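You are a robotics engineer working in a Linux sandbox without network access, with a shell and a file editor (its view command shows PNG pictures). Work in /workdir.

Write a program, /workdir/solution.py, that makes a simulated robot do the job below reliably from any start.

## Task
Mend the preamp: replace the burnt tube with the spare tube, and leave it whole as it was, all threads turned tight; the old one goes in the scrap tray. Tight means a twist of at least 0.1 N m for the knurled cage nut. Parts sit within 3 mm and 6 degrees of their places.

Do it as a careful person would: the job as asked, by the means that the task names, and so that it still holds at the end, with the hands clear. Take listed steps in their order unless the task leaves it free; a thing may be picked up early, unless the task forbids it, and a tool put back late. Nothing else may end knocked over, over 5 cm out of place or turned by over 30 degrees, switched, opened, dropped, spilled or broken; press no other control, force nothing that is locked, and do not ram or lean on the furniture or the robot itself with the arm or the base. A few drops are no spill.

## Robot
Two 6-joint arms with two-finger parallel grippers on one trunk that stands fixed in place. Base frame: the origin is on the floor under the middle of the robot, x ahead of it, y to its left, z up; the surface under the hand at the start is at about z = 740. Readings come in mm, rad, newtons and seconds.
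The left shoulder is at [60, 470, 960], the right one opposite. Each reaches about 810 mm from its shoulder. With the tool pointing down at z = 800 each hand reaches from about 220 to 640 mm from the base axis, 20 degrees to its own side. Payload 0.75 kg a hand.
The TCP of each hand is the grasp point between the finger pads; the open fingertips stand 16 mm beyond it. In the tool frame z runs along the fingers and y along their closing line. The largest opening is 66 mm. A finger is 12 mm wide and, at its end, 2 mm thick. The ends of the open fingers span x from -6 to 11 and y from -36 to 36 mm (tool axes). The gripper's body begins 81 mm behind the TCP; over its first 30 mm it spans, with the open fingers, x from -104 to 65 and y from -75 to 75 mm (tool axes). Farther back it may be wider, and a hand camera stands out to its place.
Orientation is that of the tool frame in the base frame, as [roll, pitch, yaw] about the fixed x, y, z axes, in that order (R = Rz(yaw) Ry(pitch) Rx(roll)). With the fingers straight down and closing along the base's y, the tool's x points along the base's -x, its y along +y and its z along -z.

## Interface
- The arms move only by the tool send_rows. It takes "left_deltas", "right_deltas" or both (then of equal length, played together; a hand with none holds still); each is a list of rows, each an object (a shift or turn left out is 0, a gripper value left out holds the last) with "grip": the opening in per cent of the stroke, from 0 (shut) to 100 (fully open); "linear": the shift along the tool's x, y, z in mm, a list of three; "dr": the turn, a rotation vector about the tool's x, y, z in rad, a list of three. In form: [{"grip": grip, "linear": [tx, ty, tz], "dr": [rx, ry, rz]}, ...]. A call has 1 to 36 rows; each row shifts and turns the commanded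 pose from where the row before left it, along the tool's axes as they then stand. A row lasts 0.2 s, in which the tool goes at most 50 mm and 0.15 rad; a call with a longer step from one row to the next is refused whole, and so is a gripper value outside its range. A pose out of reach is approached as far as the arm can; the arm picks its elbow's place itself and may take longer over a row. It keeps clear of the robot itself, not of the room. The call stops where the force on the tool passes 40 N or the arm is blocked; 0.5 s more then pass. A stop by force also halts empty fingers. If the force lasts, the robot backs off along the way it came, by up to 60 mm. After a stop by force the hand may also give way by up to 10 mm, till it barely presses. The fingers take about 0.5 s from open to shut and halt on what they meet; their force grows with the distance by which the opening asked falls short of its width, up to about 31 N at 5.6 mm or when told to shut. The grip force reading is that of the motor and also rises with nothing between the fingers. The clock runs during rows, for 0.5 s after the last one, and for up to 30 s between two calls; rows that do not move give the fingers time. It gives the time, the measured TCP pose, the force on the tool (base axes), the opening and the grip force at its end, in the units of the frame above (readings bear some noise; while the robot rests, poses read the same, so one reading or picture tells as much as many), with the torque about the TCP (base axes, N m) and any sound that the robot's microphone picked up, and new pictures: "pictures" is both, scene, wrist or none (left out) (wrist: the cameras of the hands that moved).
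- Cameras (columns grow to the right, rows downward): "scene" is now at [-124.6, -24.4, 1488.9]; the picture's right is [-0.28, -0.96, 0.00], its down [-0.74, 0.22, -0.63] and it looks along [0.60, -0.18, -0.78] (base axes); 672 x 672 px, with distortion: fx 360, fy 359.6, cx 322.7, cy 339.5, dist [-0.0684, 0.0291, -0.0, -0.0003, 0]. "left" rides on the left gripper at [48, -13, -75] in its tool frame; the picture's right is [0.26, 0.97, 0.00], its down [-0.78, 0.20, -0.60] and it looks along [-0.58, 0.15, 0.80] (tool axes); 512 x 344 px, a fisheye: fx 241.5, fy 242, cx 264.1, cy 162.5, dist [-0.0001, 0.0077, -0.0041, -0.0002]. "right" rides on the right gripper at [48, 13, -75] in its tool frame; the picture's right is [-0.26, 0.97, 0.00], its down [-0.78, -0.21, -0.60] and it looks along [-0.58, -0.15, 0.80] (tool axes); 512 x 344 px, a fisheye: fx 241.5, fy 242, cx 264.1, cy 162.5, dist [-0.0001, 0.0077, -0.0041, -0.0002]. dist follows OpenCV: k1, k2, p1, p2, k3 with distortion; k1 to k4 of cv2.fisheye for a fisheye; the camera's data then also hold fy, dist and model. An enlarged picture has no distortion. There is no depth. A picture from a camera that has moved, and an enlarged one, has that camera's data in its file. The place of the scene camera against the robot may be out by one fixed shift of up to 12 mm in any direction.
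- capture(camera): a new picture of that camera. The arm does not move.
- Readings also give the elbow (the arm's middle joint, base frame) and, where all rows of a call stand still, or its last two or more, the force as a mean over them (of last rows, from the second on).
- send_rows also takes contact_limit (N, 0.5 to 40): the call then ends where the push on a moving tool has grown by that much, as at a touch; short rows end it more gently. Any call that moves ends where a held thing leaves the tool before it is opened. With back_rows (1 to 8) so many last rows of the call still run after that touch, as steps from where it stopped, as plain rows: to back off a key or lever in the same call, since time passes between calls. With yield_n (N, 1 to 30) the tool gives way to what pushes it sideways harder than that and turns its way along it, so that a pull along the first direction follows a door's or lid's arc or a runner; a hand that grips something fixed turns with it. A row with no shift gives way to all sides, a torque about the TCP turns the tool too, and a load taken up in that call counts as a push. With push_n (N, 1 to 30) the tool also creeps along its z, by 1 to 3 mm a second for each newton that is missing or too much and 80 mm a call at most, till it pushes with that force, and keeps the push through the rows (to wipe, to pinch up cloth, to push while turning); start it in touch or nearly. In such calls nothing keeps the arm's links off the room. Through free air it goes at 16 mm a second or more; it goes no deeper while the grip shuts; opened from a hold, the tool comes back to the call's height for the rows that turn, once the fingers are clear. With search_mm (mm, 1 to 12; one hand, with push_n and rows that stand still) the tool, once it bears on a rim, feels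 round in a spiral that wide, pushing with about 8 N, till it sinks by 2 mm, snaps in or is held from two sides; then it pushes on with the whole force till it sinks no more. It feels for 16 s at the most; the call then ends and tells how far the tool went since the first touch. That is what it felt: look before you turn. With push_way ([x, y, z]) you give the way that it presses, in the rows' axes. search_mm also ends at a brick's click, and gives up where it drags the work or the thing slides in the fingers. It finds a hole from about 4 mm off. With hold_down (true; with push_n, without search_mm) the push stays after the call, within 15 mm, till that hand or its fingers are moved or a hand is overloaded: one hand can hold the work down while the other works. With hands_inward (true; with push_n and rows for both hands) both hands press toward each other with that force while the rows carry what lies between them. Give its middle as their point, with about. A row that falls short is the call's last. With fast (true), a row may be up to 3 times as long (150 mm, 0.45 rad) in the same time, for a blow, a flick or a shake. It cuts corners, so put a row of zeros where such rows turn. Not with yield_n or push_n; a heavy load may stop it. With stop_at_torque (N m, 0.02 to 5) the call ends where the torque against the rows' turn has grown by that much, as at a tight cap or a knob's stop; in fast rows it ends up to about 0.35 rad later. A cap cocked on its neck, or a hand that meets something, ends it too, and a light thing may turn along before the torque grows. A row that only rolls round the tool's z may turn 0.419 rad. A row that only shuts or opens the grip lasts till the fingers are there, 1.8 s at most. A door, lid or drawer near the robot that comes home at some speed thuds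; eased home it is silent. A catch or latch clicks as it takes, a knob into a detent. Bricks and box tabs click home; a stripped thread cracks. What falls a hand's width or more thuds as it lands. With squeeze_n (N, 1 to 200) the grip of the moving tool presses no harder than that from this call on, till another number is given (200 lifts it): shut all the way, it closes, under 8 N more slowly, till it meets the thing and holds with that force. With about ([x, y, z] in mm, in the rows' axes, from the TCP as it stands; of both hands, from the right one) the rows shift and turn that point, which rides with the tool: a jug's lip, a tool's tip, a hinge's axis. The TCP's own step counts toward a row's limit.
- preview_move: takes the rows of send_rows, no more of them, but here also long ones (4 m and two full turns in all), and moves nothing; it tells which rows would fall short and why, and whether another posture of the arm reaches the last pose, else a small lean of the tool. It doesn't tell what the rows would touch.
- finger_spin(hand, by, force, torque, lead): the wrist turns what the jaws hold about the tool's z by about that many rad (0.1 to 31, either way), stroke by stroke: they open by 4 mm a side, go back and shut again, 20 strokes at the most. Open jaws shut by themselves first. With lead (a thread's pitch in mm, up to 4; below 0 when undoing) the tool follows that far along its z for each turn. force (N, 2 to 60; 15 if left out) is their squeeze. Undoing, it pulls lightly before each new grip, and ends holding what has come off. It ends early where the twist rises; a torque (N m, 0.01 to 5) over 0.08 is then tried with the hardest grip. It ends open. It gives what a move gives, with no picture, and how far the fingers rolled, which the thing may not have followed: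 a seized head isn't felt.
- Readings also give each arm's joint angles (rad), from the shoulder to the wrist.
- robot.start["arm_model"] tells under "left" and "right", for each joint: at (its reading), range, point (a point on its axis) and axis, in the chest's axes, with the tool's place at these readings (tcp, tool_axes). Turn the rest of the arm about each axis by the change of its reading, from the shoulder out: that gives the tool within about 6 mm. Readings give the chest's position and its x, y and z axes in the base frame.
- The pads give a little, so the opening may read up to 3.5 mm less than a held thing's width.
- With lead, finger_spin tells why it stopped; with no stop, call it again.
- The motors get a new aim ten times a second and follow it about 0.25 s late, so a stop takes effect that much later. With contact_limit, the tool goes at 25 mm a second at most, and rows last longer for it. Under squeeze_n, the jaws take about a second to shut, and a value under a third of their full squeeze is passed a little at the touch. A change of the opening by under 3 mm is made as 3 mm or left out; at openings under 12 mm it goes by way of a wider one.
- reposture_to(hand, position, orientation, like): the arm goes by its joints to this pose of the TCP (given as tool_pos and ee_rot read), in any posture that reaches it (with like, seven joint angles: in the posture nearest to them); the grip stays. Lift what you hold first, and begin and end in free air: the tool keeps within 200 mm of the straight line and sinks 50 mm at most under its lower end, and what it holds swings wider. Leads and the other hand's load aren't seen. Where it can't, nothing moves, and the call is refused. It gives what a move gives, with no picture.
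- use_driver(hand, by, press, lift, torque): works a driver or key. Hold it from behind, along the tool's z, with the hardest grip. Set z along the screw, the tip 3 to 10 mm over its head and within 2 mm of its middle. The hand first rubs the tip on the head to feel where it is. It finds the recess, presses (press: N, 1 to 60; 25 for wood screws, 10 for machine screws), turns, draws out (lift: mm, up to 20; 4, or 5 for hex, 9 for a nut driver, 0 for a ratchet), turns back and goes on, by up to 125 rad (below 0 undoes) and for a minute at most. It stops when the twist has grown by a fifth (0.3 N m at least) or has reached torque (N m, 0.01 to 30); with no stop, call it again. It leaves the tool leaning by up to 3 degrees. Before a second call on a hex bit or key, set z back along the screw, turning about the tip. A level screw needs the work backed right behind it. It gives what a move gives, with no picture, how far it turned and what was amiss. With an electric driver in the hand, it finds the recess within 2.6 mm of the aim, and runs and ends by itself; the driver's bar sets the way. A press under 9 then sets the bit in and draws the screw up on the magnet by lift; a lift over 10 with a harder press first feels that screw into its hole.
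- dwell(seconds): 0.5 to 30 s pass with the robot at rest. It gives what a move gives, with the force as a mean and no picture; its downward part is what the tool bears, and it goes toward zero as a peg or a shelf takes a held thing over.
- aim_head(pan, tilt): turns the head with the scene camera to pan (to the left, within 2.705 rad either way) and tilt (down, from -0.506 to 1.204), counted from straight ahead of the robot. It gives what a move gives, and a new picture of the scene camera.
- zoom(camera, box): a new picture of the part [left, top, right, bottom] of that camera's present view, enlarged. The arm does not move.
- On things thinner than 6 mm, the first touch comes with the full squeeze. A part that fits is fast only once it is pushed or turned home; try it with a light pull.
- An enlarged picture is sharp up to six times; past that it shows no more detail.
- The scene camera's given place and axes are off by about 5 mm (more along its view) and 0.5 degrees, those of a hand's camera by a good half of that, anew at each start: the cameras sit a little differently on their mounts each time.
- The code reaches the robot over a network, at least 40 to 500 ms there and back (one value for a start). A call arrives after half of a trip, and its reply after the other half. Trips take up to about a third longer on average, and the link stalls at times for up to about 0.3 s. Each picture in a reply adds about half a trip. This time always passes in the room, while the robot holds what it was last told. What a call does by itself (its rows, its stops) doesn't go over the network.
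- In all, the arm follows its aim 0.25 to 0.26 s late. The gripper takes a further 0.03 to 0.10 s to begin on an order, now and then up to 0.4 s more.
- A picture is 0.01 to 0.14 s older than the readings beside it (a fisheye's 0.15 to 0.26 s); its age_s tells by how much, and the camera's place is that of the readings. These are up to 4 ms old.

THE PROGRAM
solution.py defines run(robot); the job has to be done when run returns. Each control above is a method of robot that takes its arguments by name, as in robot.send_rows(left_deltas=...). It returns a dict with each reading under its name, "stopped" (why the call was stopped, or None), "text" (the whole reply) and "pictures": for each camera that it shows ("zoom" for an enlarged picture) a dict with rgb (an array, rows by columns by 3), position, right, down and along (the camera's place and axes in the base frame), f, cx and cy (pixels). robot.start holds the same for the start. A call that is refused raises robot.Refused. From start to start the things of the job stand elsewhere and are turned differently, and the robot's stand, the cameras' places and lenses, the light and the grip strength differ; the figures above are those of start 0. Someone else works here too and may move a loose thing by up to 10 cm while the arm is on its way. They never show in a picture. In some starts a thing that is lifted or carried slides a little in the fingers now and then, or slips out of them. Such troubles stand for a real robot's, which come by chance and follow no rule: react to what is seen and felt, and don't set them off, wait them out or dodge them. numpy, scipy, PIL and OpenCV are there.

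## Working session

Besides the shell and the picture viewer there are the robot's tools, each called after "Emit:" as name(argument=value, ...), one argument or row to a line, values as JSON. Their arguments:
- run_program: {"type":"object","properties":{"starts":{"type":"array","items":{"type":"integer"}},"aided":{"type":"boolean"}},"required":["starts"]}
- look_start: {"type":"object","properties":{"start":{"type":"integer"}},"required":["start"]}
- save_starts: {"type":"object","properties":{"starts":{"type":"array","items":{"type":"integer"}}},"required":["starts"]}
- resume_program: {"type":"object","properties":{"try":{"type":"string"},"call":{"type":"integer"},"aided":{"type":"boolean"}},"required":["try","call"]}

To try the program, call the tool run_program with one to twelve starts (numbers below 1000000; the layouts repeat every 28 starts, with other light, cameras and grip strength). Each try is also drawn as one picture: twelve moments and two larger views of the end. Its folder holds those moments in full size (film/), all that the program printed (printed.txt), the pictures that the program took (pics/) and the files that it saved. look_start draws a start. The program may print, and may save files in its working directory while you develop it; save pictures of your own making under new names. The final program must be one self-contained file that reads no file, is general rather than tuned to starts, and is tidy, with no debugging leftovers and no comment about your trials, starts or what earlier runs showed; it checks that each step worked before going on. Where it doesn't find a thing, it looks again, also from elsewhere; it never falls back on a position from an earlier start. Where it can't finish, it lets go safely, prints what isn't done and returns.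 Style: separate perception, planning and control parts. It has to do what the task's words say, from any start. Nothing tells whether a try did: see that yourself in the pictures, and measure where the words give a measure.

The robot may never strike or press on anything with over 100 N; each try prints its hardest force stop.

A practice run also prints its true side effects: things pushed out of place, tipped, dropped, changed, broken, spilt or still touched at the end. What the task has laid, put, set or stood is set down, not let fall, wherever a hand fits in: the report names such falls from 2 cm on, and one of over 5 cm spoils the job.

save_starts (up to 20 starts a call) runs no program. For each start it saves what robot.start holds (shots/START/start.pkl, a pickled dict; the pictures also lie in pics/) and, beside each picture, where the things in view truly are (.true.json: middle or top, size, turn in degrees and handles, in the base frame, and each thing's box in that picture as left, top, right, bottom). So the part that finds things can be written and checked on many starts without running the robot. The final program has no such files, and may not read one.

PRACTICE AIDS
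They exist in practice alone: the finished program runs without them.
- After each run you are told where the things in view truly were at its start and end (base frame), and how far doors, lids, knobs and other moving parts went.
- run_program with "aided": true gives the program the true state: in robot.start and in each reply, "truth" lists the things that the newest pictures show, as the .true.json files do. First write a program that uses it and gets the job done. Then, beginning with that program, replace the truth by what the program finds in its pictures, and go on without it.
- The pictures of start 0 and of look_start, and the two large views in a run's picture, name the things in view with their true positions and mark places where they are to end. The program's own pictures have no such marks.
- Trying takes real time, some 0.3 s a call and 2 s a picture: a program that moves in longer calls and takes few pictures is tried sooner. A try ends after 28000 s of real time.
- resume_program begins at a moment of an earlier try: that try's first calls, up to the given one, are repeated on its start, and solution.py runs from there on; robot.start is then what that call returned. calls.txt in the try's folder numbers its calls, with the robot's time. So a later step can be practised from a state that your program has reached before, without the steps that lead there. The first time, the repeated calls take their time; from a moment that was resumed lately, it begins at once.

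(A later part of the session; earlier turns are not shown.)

Emit:
run_program(
  starts=[26,27,400,401,402,403,404,405,406,407,408,409],
)

```text
start 26: the program ran to its end; ended at 1240 s after 647 calls; force stops 0; side effects: none; picture: runs/057_start26/film.png
truly, at the start (base frame, mm): clamp bar middle [357.0, 110.0, 868.0], turned -90.0 degrees; tube cage middle [357.0, 110.0, 841.0], turned -90.0 degrees; left tube middle [357.0, 157.0, 830.0], turned -90.0 degrees; spare tube middle [334.0, 298.0, 754.0], turned 146.0 degrees; right tube middle [357.0, 63.0, 830.0], turned -90.0 degrees; knurled cage nut middle [357.0, 198.0, 881.0], turned -90.0 degrees; knurled cage nut middle [357.0, 22.0, 881.0], turned -90.0 degrees; burnt tube middle [357.0, 110.0, 830.0], turned -90.0 degrees; scrap tray top [390.0, -113.0, 744.0], turned -104.0 degrees; scrap tray middle [390.0, -113.0, 753.0], turned -104.0 degrees; tube preamp middle [395.0, 110.0, 811.0], turned -90.0 degrees; tube stand middle [393.0, 383.0, 749.0], turned -81.0 degrees
truly, at the end (base frame, mm): clamp bar middle [356.0, 113.0, 868.0], turned -91.0 degrees; tube cage middle [356.0, 112.0, 841.0], turned -91.0 degrees; left tube middle [356.0, 159.0, 830.0], turned -91.0 degrees; spare tube middle [356.0, 112.0, 830.0], turned 155.0 degrees; right tube middle [355.0, 65.0, 830.0], turned -91.0 degrees; knurled cage nut middle [357.0, 200.0, 881.0], turned -13.0 degrees; knurled cage nut middle [354.0, 24.0, 881.0], turned -24.0 degrees; burnt tube middle [392.0, -104.0, 758.0], turned -173.0 degrees; scrap tray top [390.0, -113.0, 744.0], turned -104.0 degrees; tube stand middle [393.0, 383.0, 749.0], turned -81.0 degrees; purple t-shirt middle [392.0, 784.0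, 766.0], its own corners (two of the hem, then the upper outer ends) [[410.0, 776.0, 741.0], [375.0, 835.0, 741.0], [354.0, 871.0, 745.0], [458.0, 711.0, 741.0]], the middle of its top edge [391.0, 899.0, 741.0], 24% lying open
The preamp is mended.

start 27: the program ran to its end; ended at 571 s after 405 calls; force stops 0; side effects: none; picture: runs/057_start27/film.png
truly, at the start (base frame, mm): clamp bar middle [457.0, 60.0, 868.0], turned -90.0 degrees; tube cage middle [457.0, 60.0, 841.0], turned -90.0 degrees; left tube middle [457.0, 107.0, 830.0], turned -90.0 degrees; spare tube middle [544.0, 241.0, 754.0], turned 1.0 degrees; right tube middle [457.0, 13.0, 830.0], turned -90.0 degrees; knurled cage nut middle [457.0, 148.0, 881.0], turned -90.0 degrees; knurled cage nut middle [457.0, -28.0, 881.0], turned -90.0 degrees; burnt tube middle [457.0, 60.0, 830.0], turned -90.0 degrees; scrap tray top [492.0, -179.0, 744.0], turned -113.0 degrees; tube stand middle [330.0, 287.0, 749.0], turned -111.0 degrees; tube preamp middle [495.0, 60.0, 811.0], turned -90.0 degrees; scrap tray middle [492.0, -179.0, 753.0], turned -113.0 degrees
truly, at the end (base frame, mm): clamp bar middle [461.0, 482.0, 744.0], turned -180.0 degrees; tube cage middle [441.0, 542.0, 790.0], turned 180.0 degrees; left tube middle [457.0, 107.0, 830.0], turned -90.0 degrees; spare tube middle [457.0, 60.0, 830.0], turned 153.0 degrees; right tube middle [456.0, 13.0, 830.0], turned -90.0 degrees; knurled cage nut middle [321.0, 72.0, 746.0], turned -170.0 degrees; knurled cage nut middle [320.0, -77.0, 746.0], turned -120.0 degrees; burnt tube middle [493.0, -174.0, 758.0], turned 162.0 degrees; scrap tray top [492.0, -179.0, 744.0], turned -113.0 degrees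; tube stand middle [330.0, 287.0, 749.0], turned -111.0 degrees; purple t-shirt middle [492.0, 734.0, 766.0], its own corners (two of the hem, then the upper outer ends) [[510.0, 726.0, 741.0], [476.0, 785.0, 741.0], [454.0, 821.0, 745.0], [558.0, 661.0, 741.0]], the middle of its top edge [492.0, 849.0, 741.0], 24% lying open
Setback while trying to fit the clamp bar: the clamp bar is not where it was.
Setback while trying to fit the clamp bar: no hand can carry the clamp bar.
Setback while trying to fit the clamp bar: no hand can carry the clamp bar.
Setback while trying to fit the clamp bar: no hand can carry the clamp bar.
Setback while trying to fit the clamp bar: no hand can carry the clamp bar.
Setback while trying to fit the clamp bar: no hand can carry the clamp bar.
Setback while trying to fit the clamp bar: no hand can carry the clamp bar.
Setback while trying to fit the clamp bar: no hand can carry the clamp bar.
Setback while trying to fit the clamp bar: no hand can carry the clamp bar.
Setback while trying to fit the clamp bar: no hand can carry the clamp bar.
Setback while trying to fit the clamp bar: no hand can carry the clamp bar.
Setback while trying to fit the clamp bar: no hand can carry the clamp bar.
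Not done: fit the clamp bar; fit the cage; screw the left nut tight; screw the right nut tight.

start 400: the program ran to its end; ended at 1195 s after 716 calls; force stops 0; side effects: none; picture: runs/057_start400/film.png
truly, at the start (base frame, mm): clamp bar middle [457.0, 110.0, 868.0], turned -90.0 degrees; tube cage middle [457.0, 110.0, 841.0], turned -90.0 degrees; left tube middle [457.0, 157.0, 830.0], turned -90.0 degrees; spare tube middle [368.0, 334.0, 754.0], turned 16.0 degrees; right tube middle [457.0, 63.0, 830.0], turned -90.0 degrees; knurled cage nut middle [457.0, 198.0, 881.0], turned -90.0 degrees; knurled cage nut middle [457.0, 22.0, 881.0], turned -90.0 degrees; burnt tube middle [457.0, 110.0, 830.0], turned -90.0 degrees; scrap tray top [588.0, -146.0, 744.0], turned -74.0 degrees; tube preamp middle [495.0, 110.0, 811.0], turned -90.0 degrees; tube stand middle [488.0, 321.0, 749.0], turned -52.0 degrees
truly, at the end (base frame, mm): clamp bar middle [456.0, 110.0, 868.0], turned -91.0 degrees; tube cage middle [455.0, 111.0, 841.0], turned -91.0 degrees; left tube middle [456.0, 158.0, 830.0], turned -91.0 degrees; spare tube middle [455.0, 111.0, 830.0], turned 153.0 degrees; right tube middle [455.0, 64.0, 830.0], turned -91.0 degrees; knurled cage nut middle [456.0, 199.0, 881.0], turned -40.0 degrees; knurled cage nut middle [454.0, 23.0, 881.0], turned 53.0 degrees; burnt tube middle [586.0, -142.0, 758.0], turned 163.0 degrees; scrap tray top [588.0, -146.0, 744.0], turned -74.0 degrees
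Setback while trying to screw the right nut tight: the right nut is not where it was.
The preamp is mended.

start 401: the program ran to its end; ended at 1124 s after 728 calls; force stops 0; side effects: none; picture: runs/057_start401/film.png
truly, at the start (base frame, mm): clamp bar middle [457.0, 110.0, 868.0], turned -90.0 degrees; tube cage middle [457.0, 110.0, 841.0], turned -90.0 degrees; left tube middle [457.0, 157.0, 830.0], turned -90.0 degrees; spare tube middle [351.0, 93.0, 754.0], turned -54.0 degrees; right tube middle [457.0, 63.0, 830.0], turned -90.0 degrees; knurled cage nut middle [457.0, 198.0, 881.0], turned -90.0 degrees; knurled cage nut middle [457.0, 22.0, 881.0], turned -90.0 degrees; burnt tube middle [457.0, 110.0, 830.0], turned -90.0 degrees; scrap tray top [401.0, -108.0, 744.0], turned -129.0 degrees; tube preamp middle [495.0, 110.0, 811.0], turned -90.0 degrees; tube stand middle [330.0, 312.0, 749.0], turned -103.0 degrees; scrap tray middle [401.0, -108.0, 753.0], turned -129.0 degrees
truly, at the end (base frame, mm): clamp bar middle [455.0, 112.0, 868.0], turned -91.0 degrees; tube cage middle [456.0, 112.0, 841.0], turned -91.0 degrees; left tube middle [457.0, 158.0, 830.0], turned -91.0 degrees; spare tube middle [456.0, 111.0, 830.0], turned 154.0 degrees; right tube middle [455.0, 64.0, 830.0], turned -91.0 degrees; knurled cage nut middle [457.0, 199.0, 881.0], turned 148.0 degrees; knurled cage nut middle [454.0, 23.0, 881.0], turned -31.0 degrees; burnt tube middle [403.0, -110.0, 758.0], turned -174.0 degrees; scrap tray top [401.0, -108.0, 744.0], turned -129.0 degrees; tube stand middle [330.0, 312.0, 749.0], turned -103.0 degrees
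The preamp is mended.

start 402: the program ran to its end; ended at 1160 s after 735 calls; force stops 0; side effects: none; picture: runs/057_start402/film.png
truly, at the start (base frame, mm): clamp bar middle [407.0, 60.0, 868.0], turned -90.0 degrees; tube cage middle [407.0, 60.0, 841.0], turned -90.0 degrees; left tube middle [407.0, 107.0, 830.0], turned -90.0 degrees; spare tube middle [414.0, 244.0, 754.0], turned 113.0 degrees; right tube middle [407.0, 13.0, 830.0], turned -90.0 degrees; knurled cage nut middle [407.0, 148.0, 881.0], turned -90.0 degrees; knurled cage nut middle [407.0, -28.0, 881.0], turned -90.0 degrees; burnt tube middle [407.0, 60.0, 830.0], turned -90.0 degrees; scrap tray top [363.0, -147.0, 744.0], turned -179.0 degrees; scrap tray middle [363.0, -147.0, 753.0], turned -179.0 degrees; tube preamp middle [445.0, 60.0, 811.0], turned -90.0 degrees; tube stand middle [418.0, 342.0, 749.0], turned -71.0 degrees; preamp leaflet middle [699.0, 3.0, 873.0], turned -96.0 degrees
truly, at the end (base frame, mm): clamp bar middle [407.0, 61.0, 868.0], turned -90.0 degrees; tube cage middle [406.0, 61.0, 841.0], turned -90.0 degrees; left tube middle [407.0, 108.0, 830.0], turned -90.0 degrees; spare tube middle [407.0, 61.0, 830.0], turned 155.0 degrees; right tube middle [407.0, 14.0, 830.0], turned -90.0 degrees; knurled cage nut middle [407.0, -27.0, 881.0], turned 76.0 degrees; knurled cage nut middle [407.0, 149.0, 881.0], turned 56.0 degrees; burnt tube middle [376.0, -145.0, 758.0], turned 80.0 degrees; scrap tray top [363.0, -147.0, 744.0], turned -179.0 degrees; purple t-shirt middle [442.0, 734.0, 766.0], its own corners (two of the hem, then the upper outer ends) [[460.0, 726.0, 741.0], [426.0, 785.0, 741.0], [404.0, 821.0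, 745.0], [508.0, 661.0, 741.0]], the middle of its top edge [442.0, 849.0, 741.0], 24% lying open; tube stand middle [418.0, 342.0, 749.0], turned -71.0 degrees
Setback while trying to screw the left nut tight: the left nut is not where it was.
The preamp is mended.

start 403: the program ran to its end; ended at 1256 s after 683 calls; force stops 0; side effects: none; picture: runs/057_start403/film.png
truly, at the start (base frame, mm): clamp bar middle [357.0, 10.0, 868.0], turned -90.0 degrees; tube cage middle [357.0, 10.0, 841.0], turned -90.0 degrees; left tube middle [357.0, 57.0, 830.0], turned -90.0 degrees; spare tube middle [252.0, 81.0, 754.0], turned 55.0 degrees; right tube middle [357.0, -37.0, 830.0], turned -90.0 degrees; knurled cage nut middle [357.0, 98.0, 881.0], turned -90.0 degrees; knurled cage nut middle [357.0, -78.0, 881.0], turned -90.0 degrees; burnt tube middle [357.0, 10.0, 830.0], turned -90.0 degrees; scrap tray top [432.0, -233.0, 744.0], turned -92.0 degrees; scrap tray middle [432.0, -233.0, 753.0], turned -92.0 degrees; tube preamp middle [395.0, 10.0, 811.0], turned -90.0 degrees; tube stand middle [412.0, 209.0, 749.0], turned -89.0 degrees; preamp leaflet middle [660.0, 22.0, 873.0], turned -105.0 degrees
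truly, at the end (base frame, mm): clamp bar middle [357.0, 10.0, 868.0], turned -90.0 degrees; tube cage middle [357.0, 10.0, 841.0], turned -90.0 degrees; left tube middle [357.0, 57.0, 830.0], turned -90.0 degrees; spare tube middle [357.0, 10.0, 830.0], turned 154.0 degrees; right tube middle [357.0, -37.0, 830.0], turned -90.0 degrees; knurled cage nut middle [357.0, 98.0, 881.0], turned -35.0 degrees; knurled cage nut middle [357.0, -78.0, 881.0], turned 57.0 degrees; burnt tube middle [437.0, -227.0, 758.0], turned 9.0 degrees; scrap tray top [433.0, -233.0, 744.0], turned -92.0 degrees; purple t-shirt middle [392.0, 684.0, 766.0], its own corners (two of the hem, then the upper outer ends) [[410.0, 676.0, 741.0], [376.0, 735.0, 741.0], [354.0, 771.0, 745.0], [458.0, 611.0, 741.0]], the middle of its top edge [392.0, 799.0, 741.0], 24% lying open
The preamp is mended.

start 404: the program ran to its end; ended at 1018 s after 702 calls; force stops 0; side effects: none; picture: runs/057_start404/film.png
truly, at the start (base frame, mm): clamp bar middle [457.0, 160.0, 868.0], turned -90.0 degrees; tube cage middle [457.0, 160.0, 841.0], turned -90.0 degrees; left tube middle [457.0, 207.0, 830.0], turned -90.0 degrees; spare tube middle [316.0, 296.0, 754.0], turned -110.0 degrees; right tube middle [457.0, 113.0, 830.0], turned -90.0 degrees; knurled cage nut middle [457.0, 248.0, 881.0], turned -90.0 degrees; knurled cage nut middle [457.0, 72.0, 881.0], turned -90.0 degrees; burnt tube middle [457.0, 160.0, 830.0], turned -90.0 degrees; scrap tray top [460.0, -67.0, 744.0], turned -92.0 degrees; scrap tray middle [460.0, -67.0, 753.0], turned -92.0 degrees; tube preamp middle [495.0, 160.0, 811.0], turned -90.0 degrees; tube stand middle [424.0, 347.0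, 749.0], turned -111.0 degrees
truly, at the end (base frame, mm): clamp bar middle [456.0, 161.0, 868.0], turned -90.0 degrees; tube cage middle [456.0, 161.0, 841.0], turned -90.0 degrees; left tube middle [457.0, 207.0, 830.0], turned -90.0 degrees; spare tube middle [457.0, 160.0, 830.0], turned 152.0 degrees; right tube middle [457.0, 113.0, 830.0], turned -90.0 degrees; knurled cage nut middle [457.0, 248.0, 881.0], turned -9.0 degrees; knurled cage nut middle [456.0, 72.0, 881.0], turned 25.0 degrees; burnt tube middle [456.0, -75.0, 758.0], turned 29.0 degrees; scrap tray top [460.0, -67.0, 744.0], turned -92.0 degrees; tube stand middle [424.0, 347.0, 749.0], turned -111.0 degrees
The preamp is mended.

start 405: the program ran to its end; ended at 1187 s after 742 calls; force stops 0; side effects: none; picture: runs/057_start405/film.png
truly, at the start (base frame, mm): clamp bar middle [457.0, 110.0, 868.0], turned -90.0 degrees; tube cage middle [457.0, 110.0, 841.0], turned -90.0 degrees; left tube middle [457.0, 157.0, 830.0], turned -90.0 degrees; spare tube middle [420.0, 335.0, 754.0], turned 129.0 degrees; right tube middle [457.0, 63.0, 830.0], turned -90.0 degrees; knurled cage nut middle [457.0, 198.0, 881.0], turned -90.0 degrees; knurled cage nut middle [457.0, 22.0, 881.0], turned -90.0 degrees; burnt tube middle [457.0, 110.0, 830.0], turned -90.0 degrees; scrap tray top [417.0, -140.0, 744.0], turned -62.0 degrees; scrap tray middle [417.0, -140.0, 753.0], turned -62.0 degrees; tube stand middle [302.0, 199.0, 749.0], turned -91.0 degrees; tube preamp middle [495.0, 110.0, 811.0], turned -90.0 degrees; preamp leaflet middle [726.0, 185.0, 873.0], turned -94.0 degrees
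truly, at the end (base frame, mm): clamp bar middle [456.0, 111.0, 868.0], turned -91.0 degrees; tube cage middle [456.0, 111.0, 841.0], turned -90.0 degrees; left tube middle [457.0, 157.0, 830.0], turned -91.0 degrees; spare tube middle [456.0, 110.0, 830.0], turned 152.0 degrees; right tube middle [456.0, 63.0, 830.0], turned -91.0 degrees; knurled cage nut middle [457.0, 198.0, 881.0], turned -26.0 degrees; knurled cage nut middle [455.0, 22.0, 881.0], turned -27.0 degrees; burnt tube middle [433.0, -147.0, 758.0], turned 29.0 degrees; scrap tray top [417.0, -140.0, 744.0], turned -62.0 degrees
Setback while trying to fit the clamp bar: the clamp bar has slipped out of the fingers.
The preamp is mended.

start 406: the program ran to its end; ended at 1584 s after 926 calls; force stops 0; side effects: none; picture: runs/057_start406/film.png
truly, at the start (base frame, mm): clamp bar middle [457.0, 110.0, 868.0], turned -90.0 degrees; tube cage middle [457.0, 110.0, 841.0], turned -90.0 degrees; left tube middle [457.0, 157.0, 830.0], turned -90.0 degrees; spare tube middle [419.0, 290.0, 754.0], turned 111.0 degrees; right tube middle [457.0, 63.0, 830.0], turned -90.0 degrees; knurled cage nut middle [457.0, 198.0, 881.0], turned -90.0 degrees; knurled cage nut middle [457.0, 22.0, 881.0], turned -90.0 degrees; burnt tube middle [457.0, 110.0, 830.0], turned -90.0 degrees; scrap tray top [416.0, -148.0, 744.0], turned -93.0 degrees; scrap tray middle [416.0, -148.0, 753.0], turned -93.0 degrees; tube stand middle [311.0, 237.0, 749.0], turned -96.0 degrees; tube preamp middle [495.0, 110.0, 811.0], turned -90.0 degrees
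truly, at the end (base frame, mm): clamp bar middle [495.0, 105.0, 794.0], turned -92.0 degrees; tube cage middle [452.0, 109.0, 840.0], turned -91.0 degrees; left tube middle [453.0, 156.0, 830.0], turned -91.0 degrees; spare tube middle [453.0, 109.0, 830.0], turned 156.0 degrees; right tube middle [452.0, 62.0, 830.0], turned -91.0 degrees; knurled cage nut middle [454.0, 197.0, 881.0], turned -4.0 degrees; knurled cage nut middle [452.0, 21.0, 881.0], turned 126.0 degrees; burnt tube middle [424.0, -150.0, 758.0], turned 31.0 degrees; scrap tray top [416.0, -148.0, 744.0], turned -93.0 degrees
Setback while trying to screw the right nut tight: the right nut is not where it was.
The preamp is mended.

start 407: the program ran to its end; ended at 910 s after 571 calls; force stops 0; side effects: none; picture: runs/057_start407/film.png
truly, at the start (base frame, mm): clamp bar middle [407.0, 10.0, 868.0], turned -90.0 degrees; tube cage middle [407.0, 10.0, 841.0], turned -90.0 degrees; left tube middle [407.0, 57.0, 830.0], turned -90.0 degrees; spare tube middle [303.0, 150.0, 754.0], turned -62.0 degrees; right tube middle [407.0, -37.0, 830.0], turned -90.0 degrees; knurled cage nut middle [407.0, 98.0, 881.0], turned -90.0 degrees; knurled cage nut middle [407.0, -78.0, 881.0], turned -90.0 degrees; burnt tube middle [407.0, 10.0, 830.0], turned -90.0 degrees; scrap tray top [557.0, -191.0, 744.0], turned -82.0 degrees; tube preamp middle [445.0, 10.0, 811.0], turned -90.0 degrees; scrap tray middle [557.0, -191.0, 753.0], turned -82.0 degrees; tube stand middle [341.0, 272.0, 749.0], turned -53.0 degrees
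truly, at the end (base frame, mm): clamp bar middle [406.0, 10.0, 868.0], turned -90.0 degrees; tube cage middle [407.0, 10.0, 841.0], turned -90.0 degrees; left tube middle [407.0, 57.0, 830.0], turned -90.0 degrees; spare tube middle [407.0, 10.0, 830.0], turned 155.0 degrees; right tube middle [407.0, -37.0, 830.0], turned -90.0 degrees; knurled cage nut middle [378.0, 147.0, 750.0], turned -7.0 degrees; knurled cage nut middle [324.0, -163.0, 746.0], turned -134.0 degrees; burnt tube middle [559.0, -201.0, 758.0], turned -14.0 degrees; scrap tray top [557.0, -191.0, 744.0], turned -82.0 degrees; purple t-shirt middle [442.0, 684.0, 766.0], its own corners (two of the hem, then the upper outer ends) [[460.0, 676.0, 741.0], [426.0, 735.0, 741.0], [404.0, 771.0, 745.0], [508.0, 611.0, 741.0]], the middle of its top edge [442.0, 799.0, 741.0], 24% lying open; tube stand middle [341.0, 272.0, 749.0], turned -53.0 degrees
Setback while trying to screw the left nut tight: the left nut has slipped out of the fingers.
Setback while trying to take the left nut off: no hand can carry the left nut.
Setback while trying to take the left nut off: no hand can carry the left nut.
Setback while trying to take the left nut off: no hand can carry the left nut.
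Setback while trying to take the left nut off: no hand can carry the left nut.
Setback while trying to take the left nut off: no hand can carry the left nut.
Setback while trying to take the left nut off: no hand can carry the left nut.
Setback while trying to take the left nut off: no hand can carry the left nut.
Setback while trying to take the left nut off: no hand can carry the left nut.
Setback while trying to take the left nut off: no hand can carry the left nut.
Setback while trying to take the left nut off: no hand can carry the left nut.
Setback while trying to take the left nut off: no hand can carry the left nut.
Setback while trying to take the left nut off: no hand can carry the left nut.
Not done: take the left nut off; fit the spare tube; fit the clamp bar; fit the cage; screw the left nut tight; screw the right nut tight.

start 408: the program ran to its end; ended at 1312 s after 769 calls; force stops 0; side effects: none; picture: runs/057_start408/film.png
truly, at the start (base frame, mm): clamp bar middle [457.0, 110.0, 868.0], turned -90.0 degrees; tube cage middle [457.0, 110.0, 841.0], turned -90.0 degrees; left tube middle [457.0, 157.0, 830.0], turned -90.0 degrees; spare tube middle [300.0, 55.0, 754.0], turned -72.0 degrees; right tube middle [457.0, 63.0, 830.0], turned -90.0 degrees; knurled cage nut middle [457.0, 198.0, 881.0], turned -90.0 degrees; knurled cage nut middle [457.0, 22.0, 881.0], turned -90.0 degrees; burnt tube middle [457.0, 110.0, 830.0], turned -90.0 degrees; scrap tray top [406.0, -138.0, 744.0], turned -94.0 degrees; scrap tray middle [406.0, -138.0, 753.0], turned -94.0 degrees; tube preamp middle [495.0, 110.0, 811.0], turned -90.0 degrees; tube stand middle [448.0, 320.0, 749.0], turned -97.0 degrees
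truly, at the end (base frame, mm): clamp bar middle [455.0, 110.0, 868.0], turned -91.0 degrees; tube cage middle [456.0, 111.0, 841.0], turned -91.0 degrees; left tube middle [456.0, 158.0, 830.0], turned -91.0 degrees; spare tube middle [455.0, 111.0, 830.0], turned 153.0 degrees; right tube middle [454.0, 64.0, 830.0], turned -91.0 degrees; knurled cage nut middle [457.0, 198.0, 881.0], turned -17.0 degrees; knurled cage nut middle [453.0, 23.0, 881.0], turned 123.0 degrees; burnt tube middle [417.0, -150.0, 758.0], turned 28.0 degrees; scrap tray top [407.0, -138.0, 744.0], turned -94.0 degrees; tube stand middle [448.0, 320.0, 749.0], turned -97.0 degrees
The preamp is mended.

start 409: the program ran to its end; ended at 1110 s after 671 calls; force stops 0; side effects: none; picture: runs/057_start409/film.png
truly, at the start (base frame, mm): clamp bar middle [407.0, -40.0, 868.0], turned -90.0 degrees; tube cage middle [407.0, -40.0, 841.0], turned -90.0 degrees; left tube middle [407.0, 7.0, 830.0], turned -90.0 degrees; spare tube middle [500.0, 149.0, 754.0], turned 136.0 degrees; right tube middle [407.0, -87.0, 830.0], turned -90.0 degrees; knurled cage nut middle [407.0, 48.0, 881.0], turned -90.0 degrees; knurled cage nut middle [407.0, -128.0, 881.0], turned -90.0 degrees; burnt tube middle [407.0, -40.0, 830.0], turned -90.0 degrees; scrap tray top [483.0, -304.0, 744.0], turned -96.0 degrees; tube stand middle [343.0, 133.0, 749.0], turned -126.0 degrees; scrap tray middle [483.0, -304.0, 753.0], turned -96.0 degrees; tube preamp middle [445.0, -40.0, 811.0], turned -90.0 degrees
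truly, at the end (base frame, mm): clamp bar middle [407.0, -39.0, 868.0], turned -91.0 degrees; tube cage middle [406.0, -38.0, 841.0], turned -91.0 degrees; left tube middle [407.0, 8.0, 830.0], turned -91.0 degrees; spare tube middle [406.0, -39.0, 830.0], turned 161.0 degrees; right tube middle [406.0, -86.0, 830.0], turned -91.0 degrees; knurled cage nut middle [407.0, 49.0, 881.0], turned -39.0 degrees; knurled cage nut middle [405.0, -127.0, 881.0], turned -130.0 degrees; burnt tube middle [490.0, -299.0, 758.0], turned -9.0 degrees; scrap tray top [483.0, -304.0, 744.0], turned -96.0 degrees; purple t-shirt middle [442.0, 634.0, 766.0], its own corners (two of the hem, then the upper outer ends) [[460.0, 626.0, 741.0], [426.0, 685.0, 741.0], [404.0, 721.0, 745.0], [508.0, 561.0, 741.0]], the middle of its top edge [442.0, 749.0, 741.0], 24% lying open
The preamp is mended.
```

View /workdir/runs/057_start27/film.png

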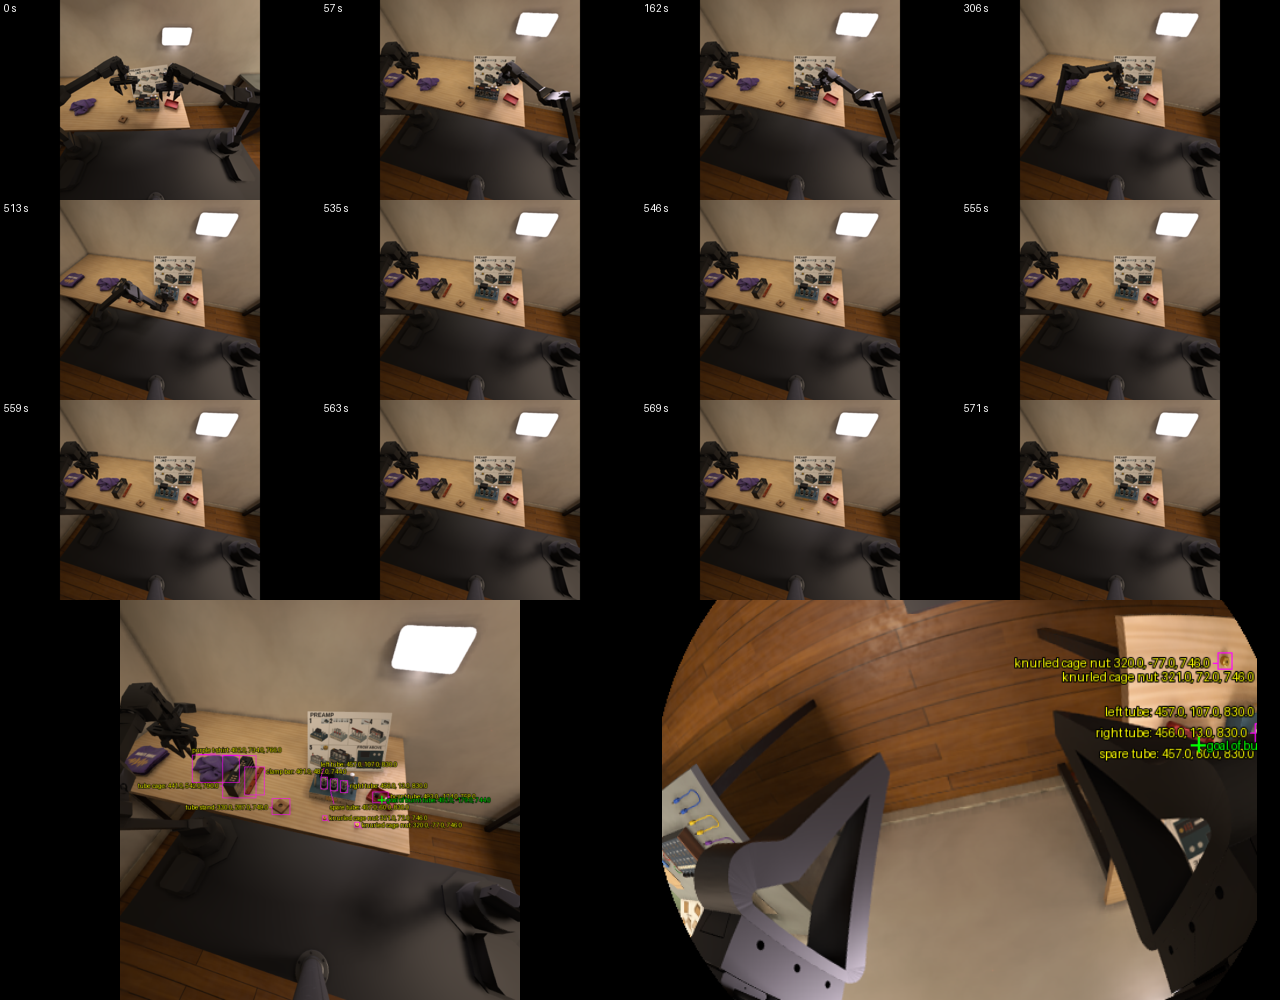

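View /workdir/runs/057_start406/film.png

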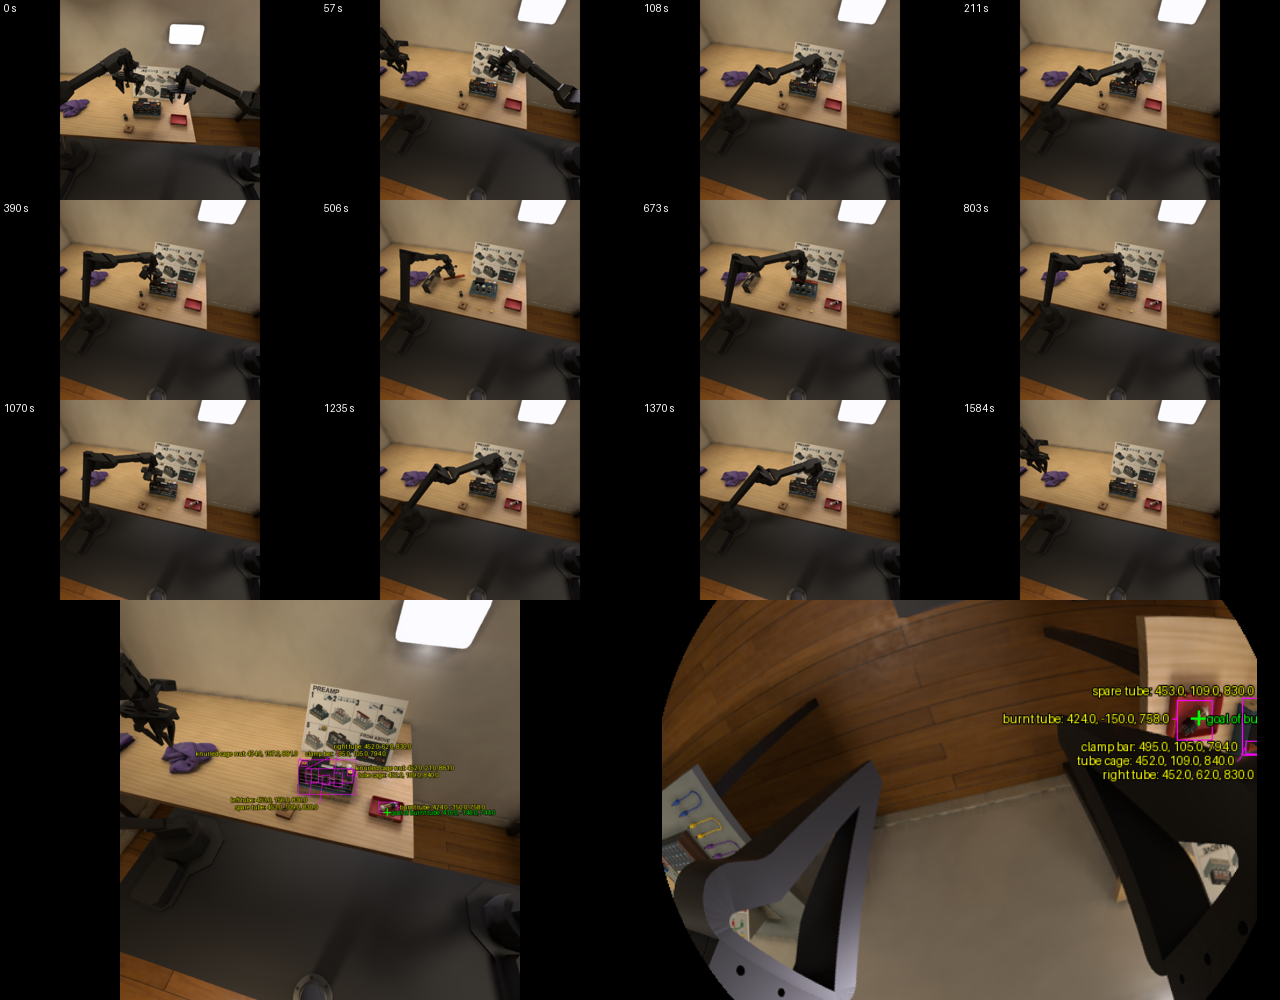

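View /workdir/runs/057_start407/film.png

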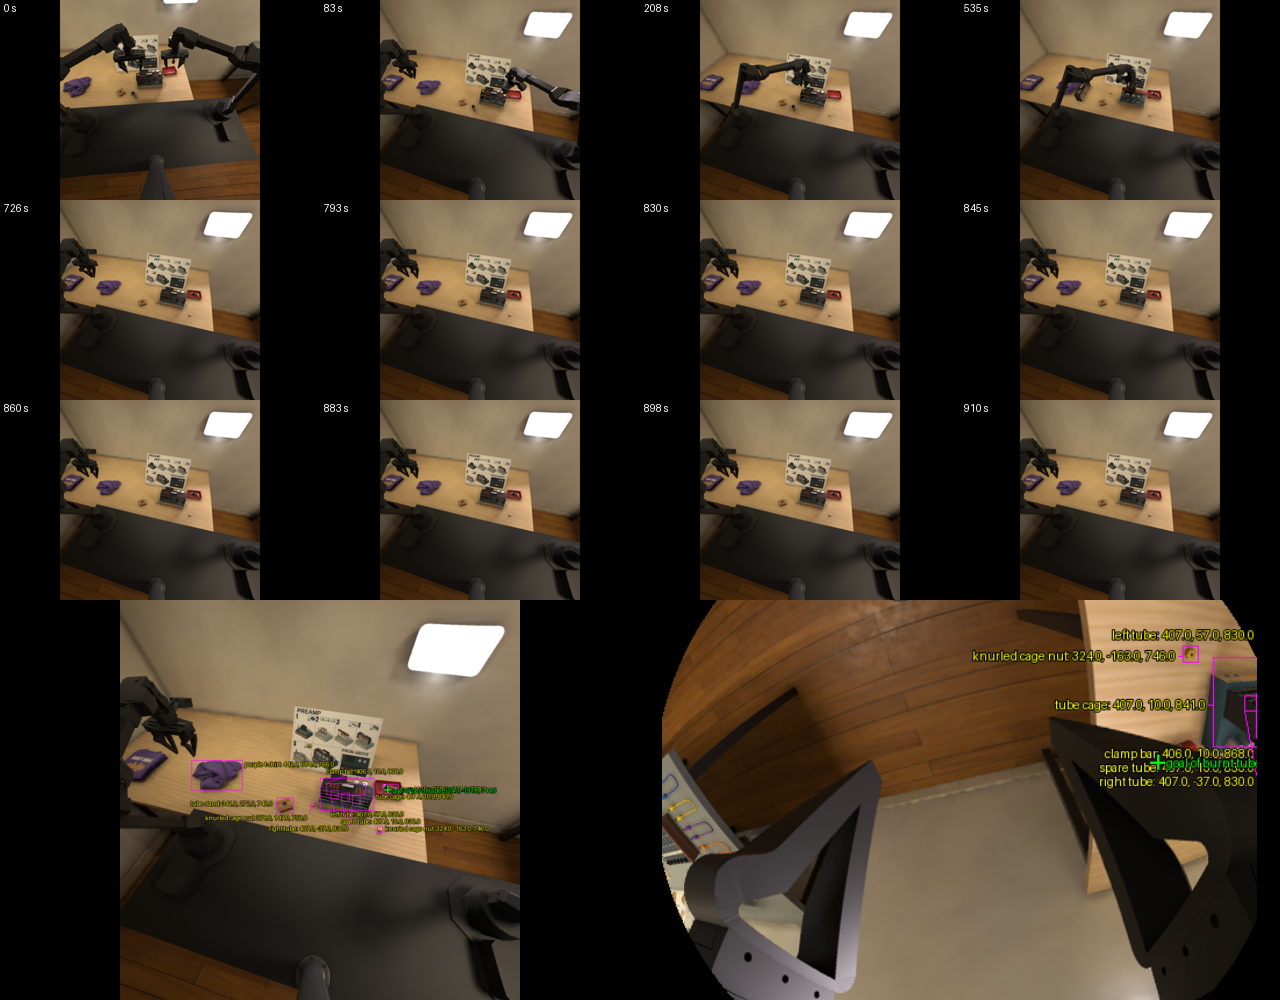

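```bash
cd /workdir; cat mont2.py; head -c 600 runs/057_start406/calls.txt; wc -l runs/057_start406/calls.txt
```

```text
from dev import *
def mont(run,lo,hi,kinds=('zoom',),cols=8,h=190,step=1):
    d=f'runs/{run}/pics/'
    fs=sorted(glob.glob(d+'*.png'),key=lambda p:int(os.path.basename(p).split('_')[0]))
    fs=[f for f in fs if lo<=int(os.path.basename(f).split('_')[0])<=hi and any(k in f for k in kinds)][::step]
    ims=[]
    for f in fs:
        im=cv2.imread(f)[:,:,::-1]; s=min(h/im.shape[0],h*(1.49 if 'left' in kinds or 'right' in kinds else 1)/im.shape[1]); ims.append(label(cv2.resize(im,None,fx=s,fy=s,interpolation=cv2.INTER_AREA).copy(),os.path.basename(f)[:-4]))
    save(grid(ims,cols),'m'); print(len(ims))
if __name__=='__main__':
    a=sys.argv; mont(a[1],int(a[2]),int(a[3]),tuple(a[4].split(',')),int(a[5]),int(a[6]),int(a[7]) if len(a)>7 else 1)
1 0.2 s capture
2 0.7 s capture
3 4.5 s send_rows
4 8.7 s send_rows
5 10.2 s aim_head
6 11.7 s dwell
7 12.0 s capture
8 12.9 s zoom
9 13.7 s capture
10 14.4 s capture
11 15.1 s zoom
12 16.0 s zoom
13 17.1 s zoom
14 20.3 s send_rows
15 21.5 s send_rows
16 22.9 s dwell
17 23.2 s zoom
18 24.8 s send_rows
19 26.1 s dwell
20 26.5 s zoom
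21 30.0 s send_rows
22 31.3 s dwell
23 31.6 s capture
24 34.7 s send_rows
25 36.0 s dwell
26 36.4 s capture
27 40.6 s send_rows
28 45.8 s send_rows
29 47.1 s send_rows
30 48.4 s dwell
31 48.8 s zoom
32 50.4 s send_rows
33 51.7 s dwell
34 52.0 s zoom
35 57.5 s send_r926 runs/057_start406/calls.txt
```

```bash
cd /workdir && awk '$2>640 && $2<830' runs/057_start406/calls.txt | sed -n '1p;$p'; awk '$2>640 && $2<730' runs/057_start406/calls.txt | tr '\n' ';' | cut -c1-1500; echo; ls runs/057_start406/pics | grep png | awk -F_ '$1>330 && $1<470' | tr '\n' ' '
```

```text
366 640.6 s send_rows
461 829.4 s capture
366 640.6 s send_rows;367 648.9 s send_rows;368 652.5 s send_rows;369 653.8 s dwell;370 654.2 s capture;371 656.3 s send_rows;372 657.6 s dwell;373 657.9 s capture;374 660.2 s send_rows;375 661.4 s send_rows;376 662.9 s send_rows;377 665.2 s send_rows;378 666.6 s dwell;379 666.9 s capture;380 672.1 s send_rows;381 673.4 s dwell;382 673.8 s capture;383 674.3 s capture;384 675.9 s send_rows;385 677.3 s dwell;386 677.6 s capture;387 678.1 s capture;388 679.6 s send_rows;389 680.8 s send_rows;390 683.1 s send_rows;391 697.5 s send_rows;392 699.0 s send_rows;393 700.4 s send_rows;394 701.9 s send_rows;395 703.1 s send_rows;396 704.4 s dwell;397 704.7 s capture;398 705.3 s capture;399 707.2 s send_rows;400 708.8 s send_rows;401 710.1 s dwell;402 710.5 s capture;403 711.1 s capture;404 713.0 s send_rows;405 716.6 s send_rows;406 718.0 s dwell;407 718.3 s capture;408 720.5 s send_rows;409 721.8 s dwell;410 722.1 s capture;411 724.2 s send_rows;412 725.5 s send_rows;413 727.0 s send_rows;414 729.2 s send_rows;

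332_left.png 339_zoom.png 340_scene.png 344_left.png 347_left.png 355_zoom.png 359_zoom.png 360_left.png 370_right.png 371_scene.png 376_zoom.png 379_zoom.png 385_zoom.png 389_zoom.png 390_left.png 393_zoom.png 394_left.png 408_left.png 409_scene.png 414_left.png 417_left.png 423_left.png 427_left.png 428_left.png 431_left.png 432_left.png 442_left.png 443_left.png 448_left.png 449_scene.png 453_left.png 456_left.png 462_left.png 465_left.png 466_left.png 
```

```bash
cd /workdir && python mont2.py 057_start406 414 466 left 4 260
```

```text
15
```

View /workdir/pics/m.png

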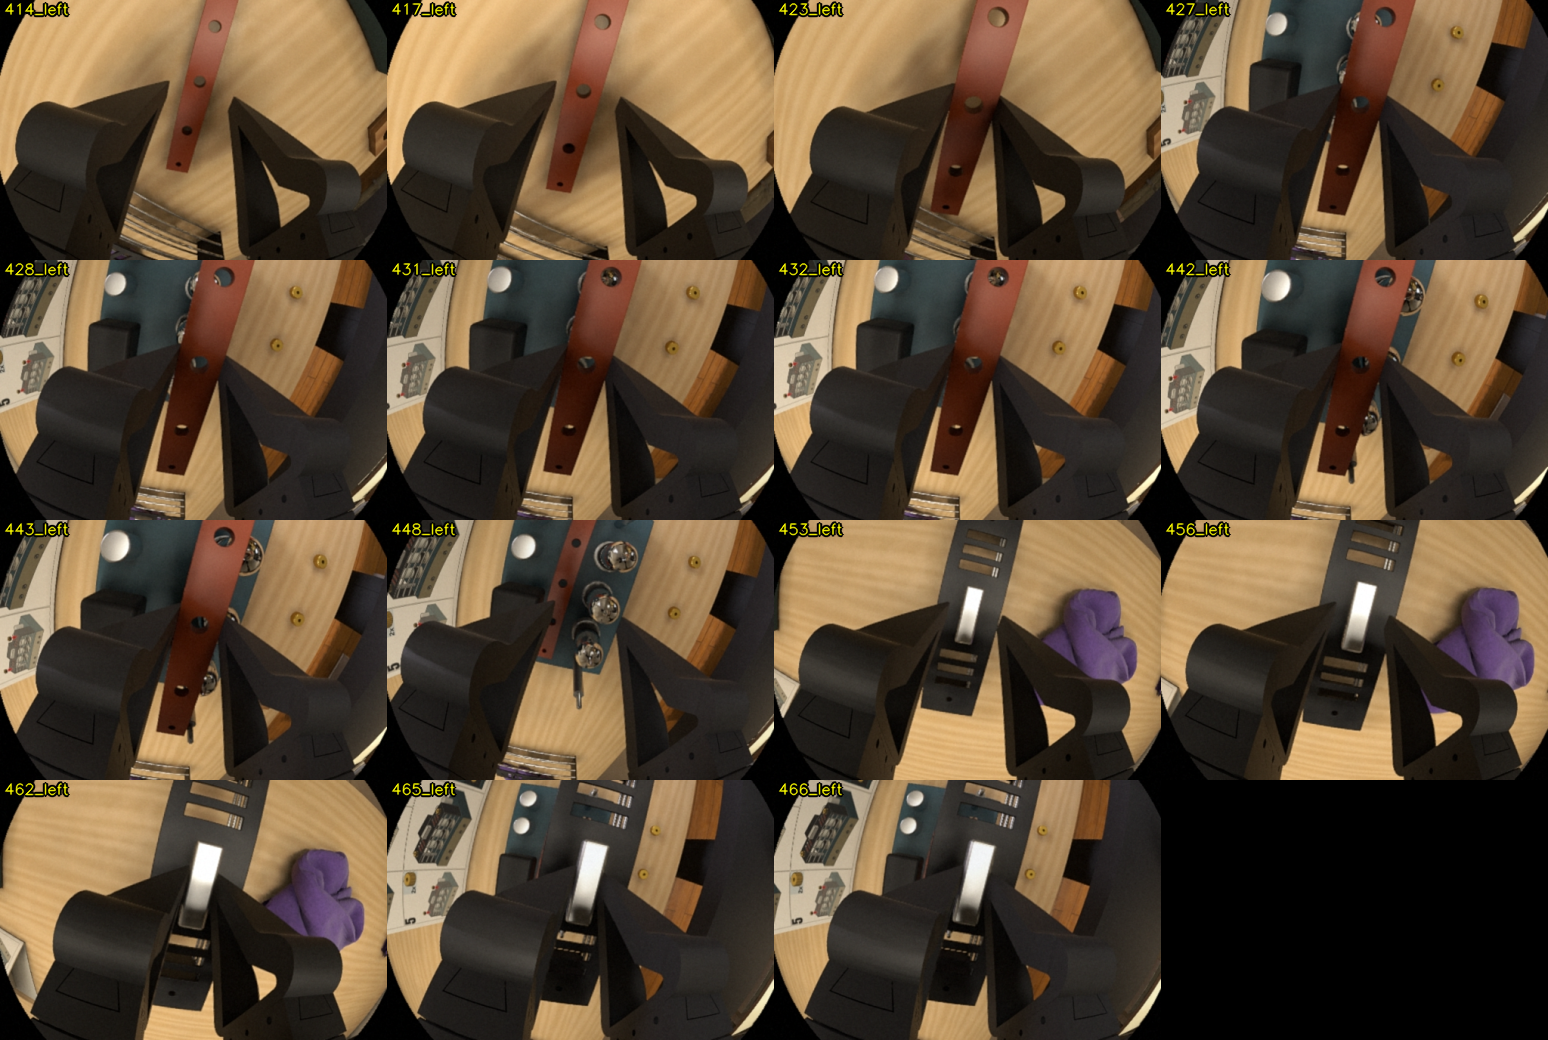

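```bash
cd /workdir && nproc && grep -h "measure_seat" runs/05[1-6]_*/log.txt runs/04[4-8]_*/log.txt 2>/dev/null | awk '{k=($4=="None")?"None":"ok"; n="?"; if(match($0,/\[(right nut|left nut|cage|clamp bar|spare tube|burnt tube)/)) n=substr($0,RSTART+1,RLENGTH-1); c[n" "k]++} END{for(x in c) print x,c[x]}' | sort; grep -h "measure_seat None" runs/05[1-6]_*/log.txt runs/04[4-8]_*/log.txt | cut -c1-150 | head -20; grep -h "press_home" runs/05[1-6]_*/log.txt runs/04[4-8]_*/log.txt | sed 's/\[/ /g;s/\]/ /g' | awk '$4=="True"{d=sqrt($5*$5+$6*$6); b=int(d); h[b]++} END{for(i in h) print "lateral",i,h[i]}' | sort -k2n; grep -c feel_in runs/05[1-6]_*/log.txt | awk -F: '{s+=$2} END{print "feel_in",s,"of runs",NR}'
```

```text
2
? ok 396
cage ok 70
clamp bar ok 71
left nut ok 72
right nut ok 74
spare tube None 3
spare tube ok 70
  #379 t560 measure_seat None [spare tube: est-true [-0.5 -0.4  0.5] tilt 0.0/0 yaw -0.8/155.0 true [456.0, 111.0, 830.0]]
  #330 t524 measure_seat None [spare tube: est-true [-0.8  0.2  0.5] tilt 0.0/0 yaw 0.0/154.0 true [407.0, 60.0, 830.0]]
  #356 t622 measure_seat None [spare tube: est-true [-0.2  0.4  0.5] tilt 0.0/0 yaw 0.4/155.0 true [457.0, 160.0, 830.0]]
lateral 0 138
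lateral 1 84
lateral 2 6
lateral 3 1
feel_in 36 of runs 47
```

```bash
cd /workdir && ls runs/057_start27/pics | grep png | awk -F_ '$1>320' | head -14 | tr '\n' ' '; python mont2.py 057_start27 335 372 left,scene 4 260
```

```text
323_right.png 329_zoom.png 334_zoom.png 335_zoom.png 344_right.png 345_scene.png 350_zoom.png 353_zoom.png 360_zoom.png 364_zoom.png 365_left.png 368_zoom.png 369_left.png 384_left.png 3
```

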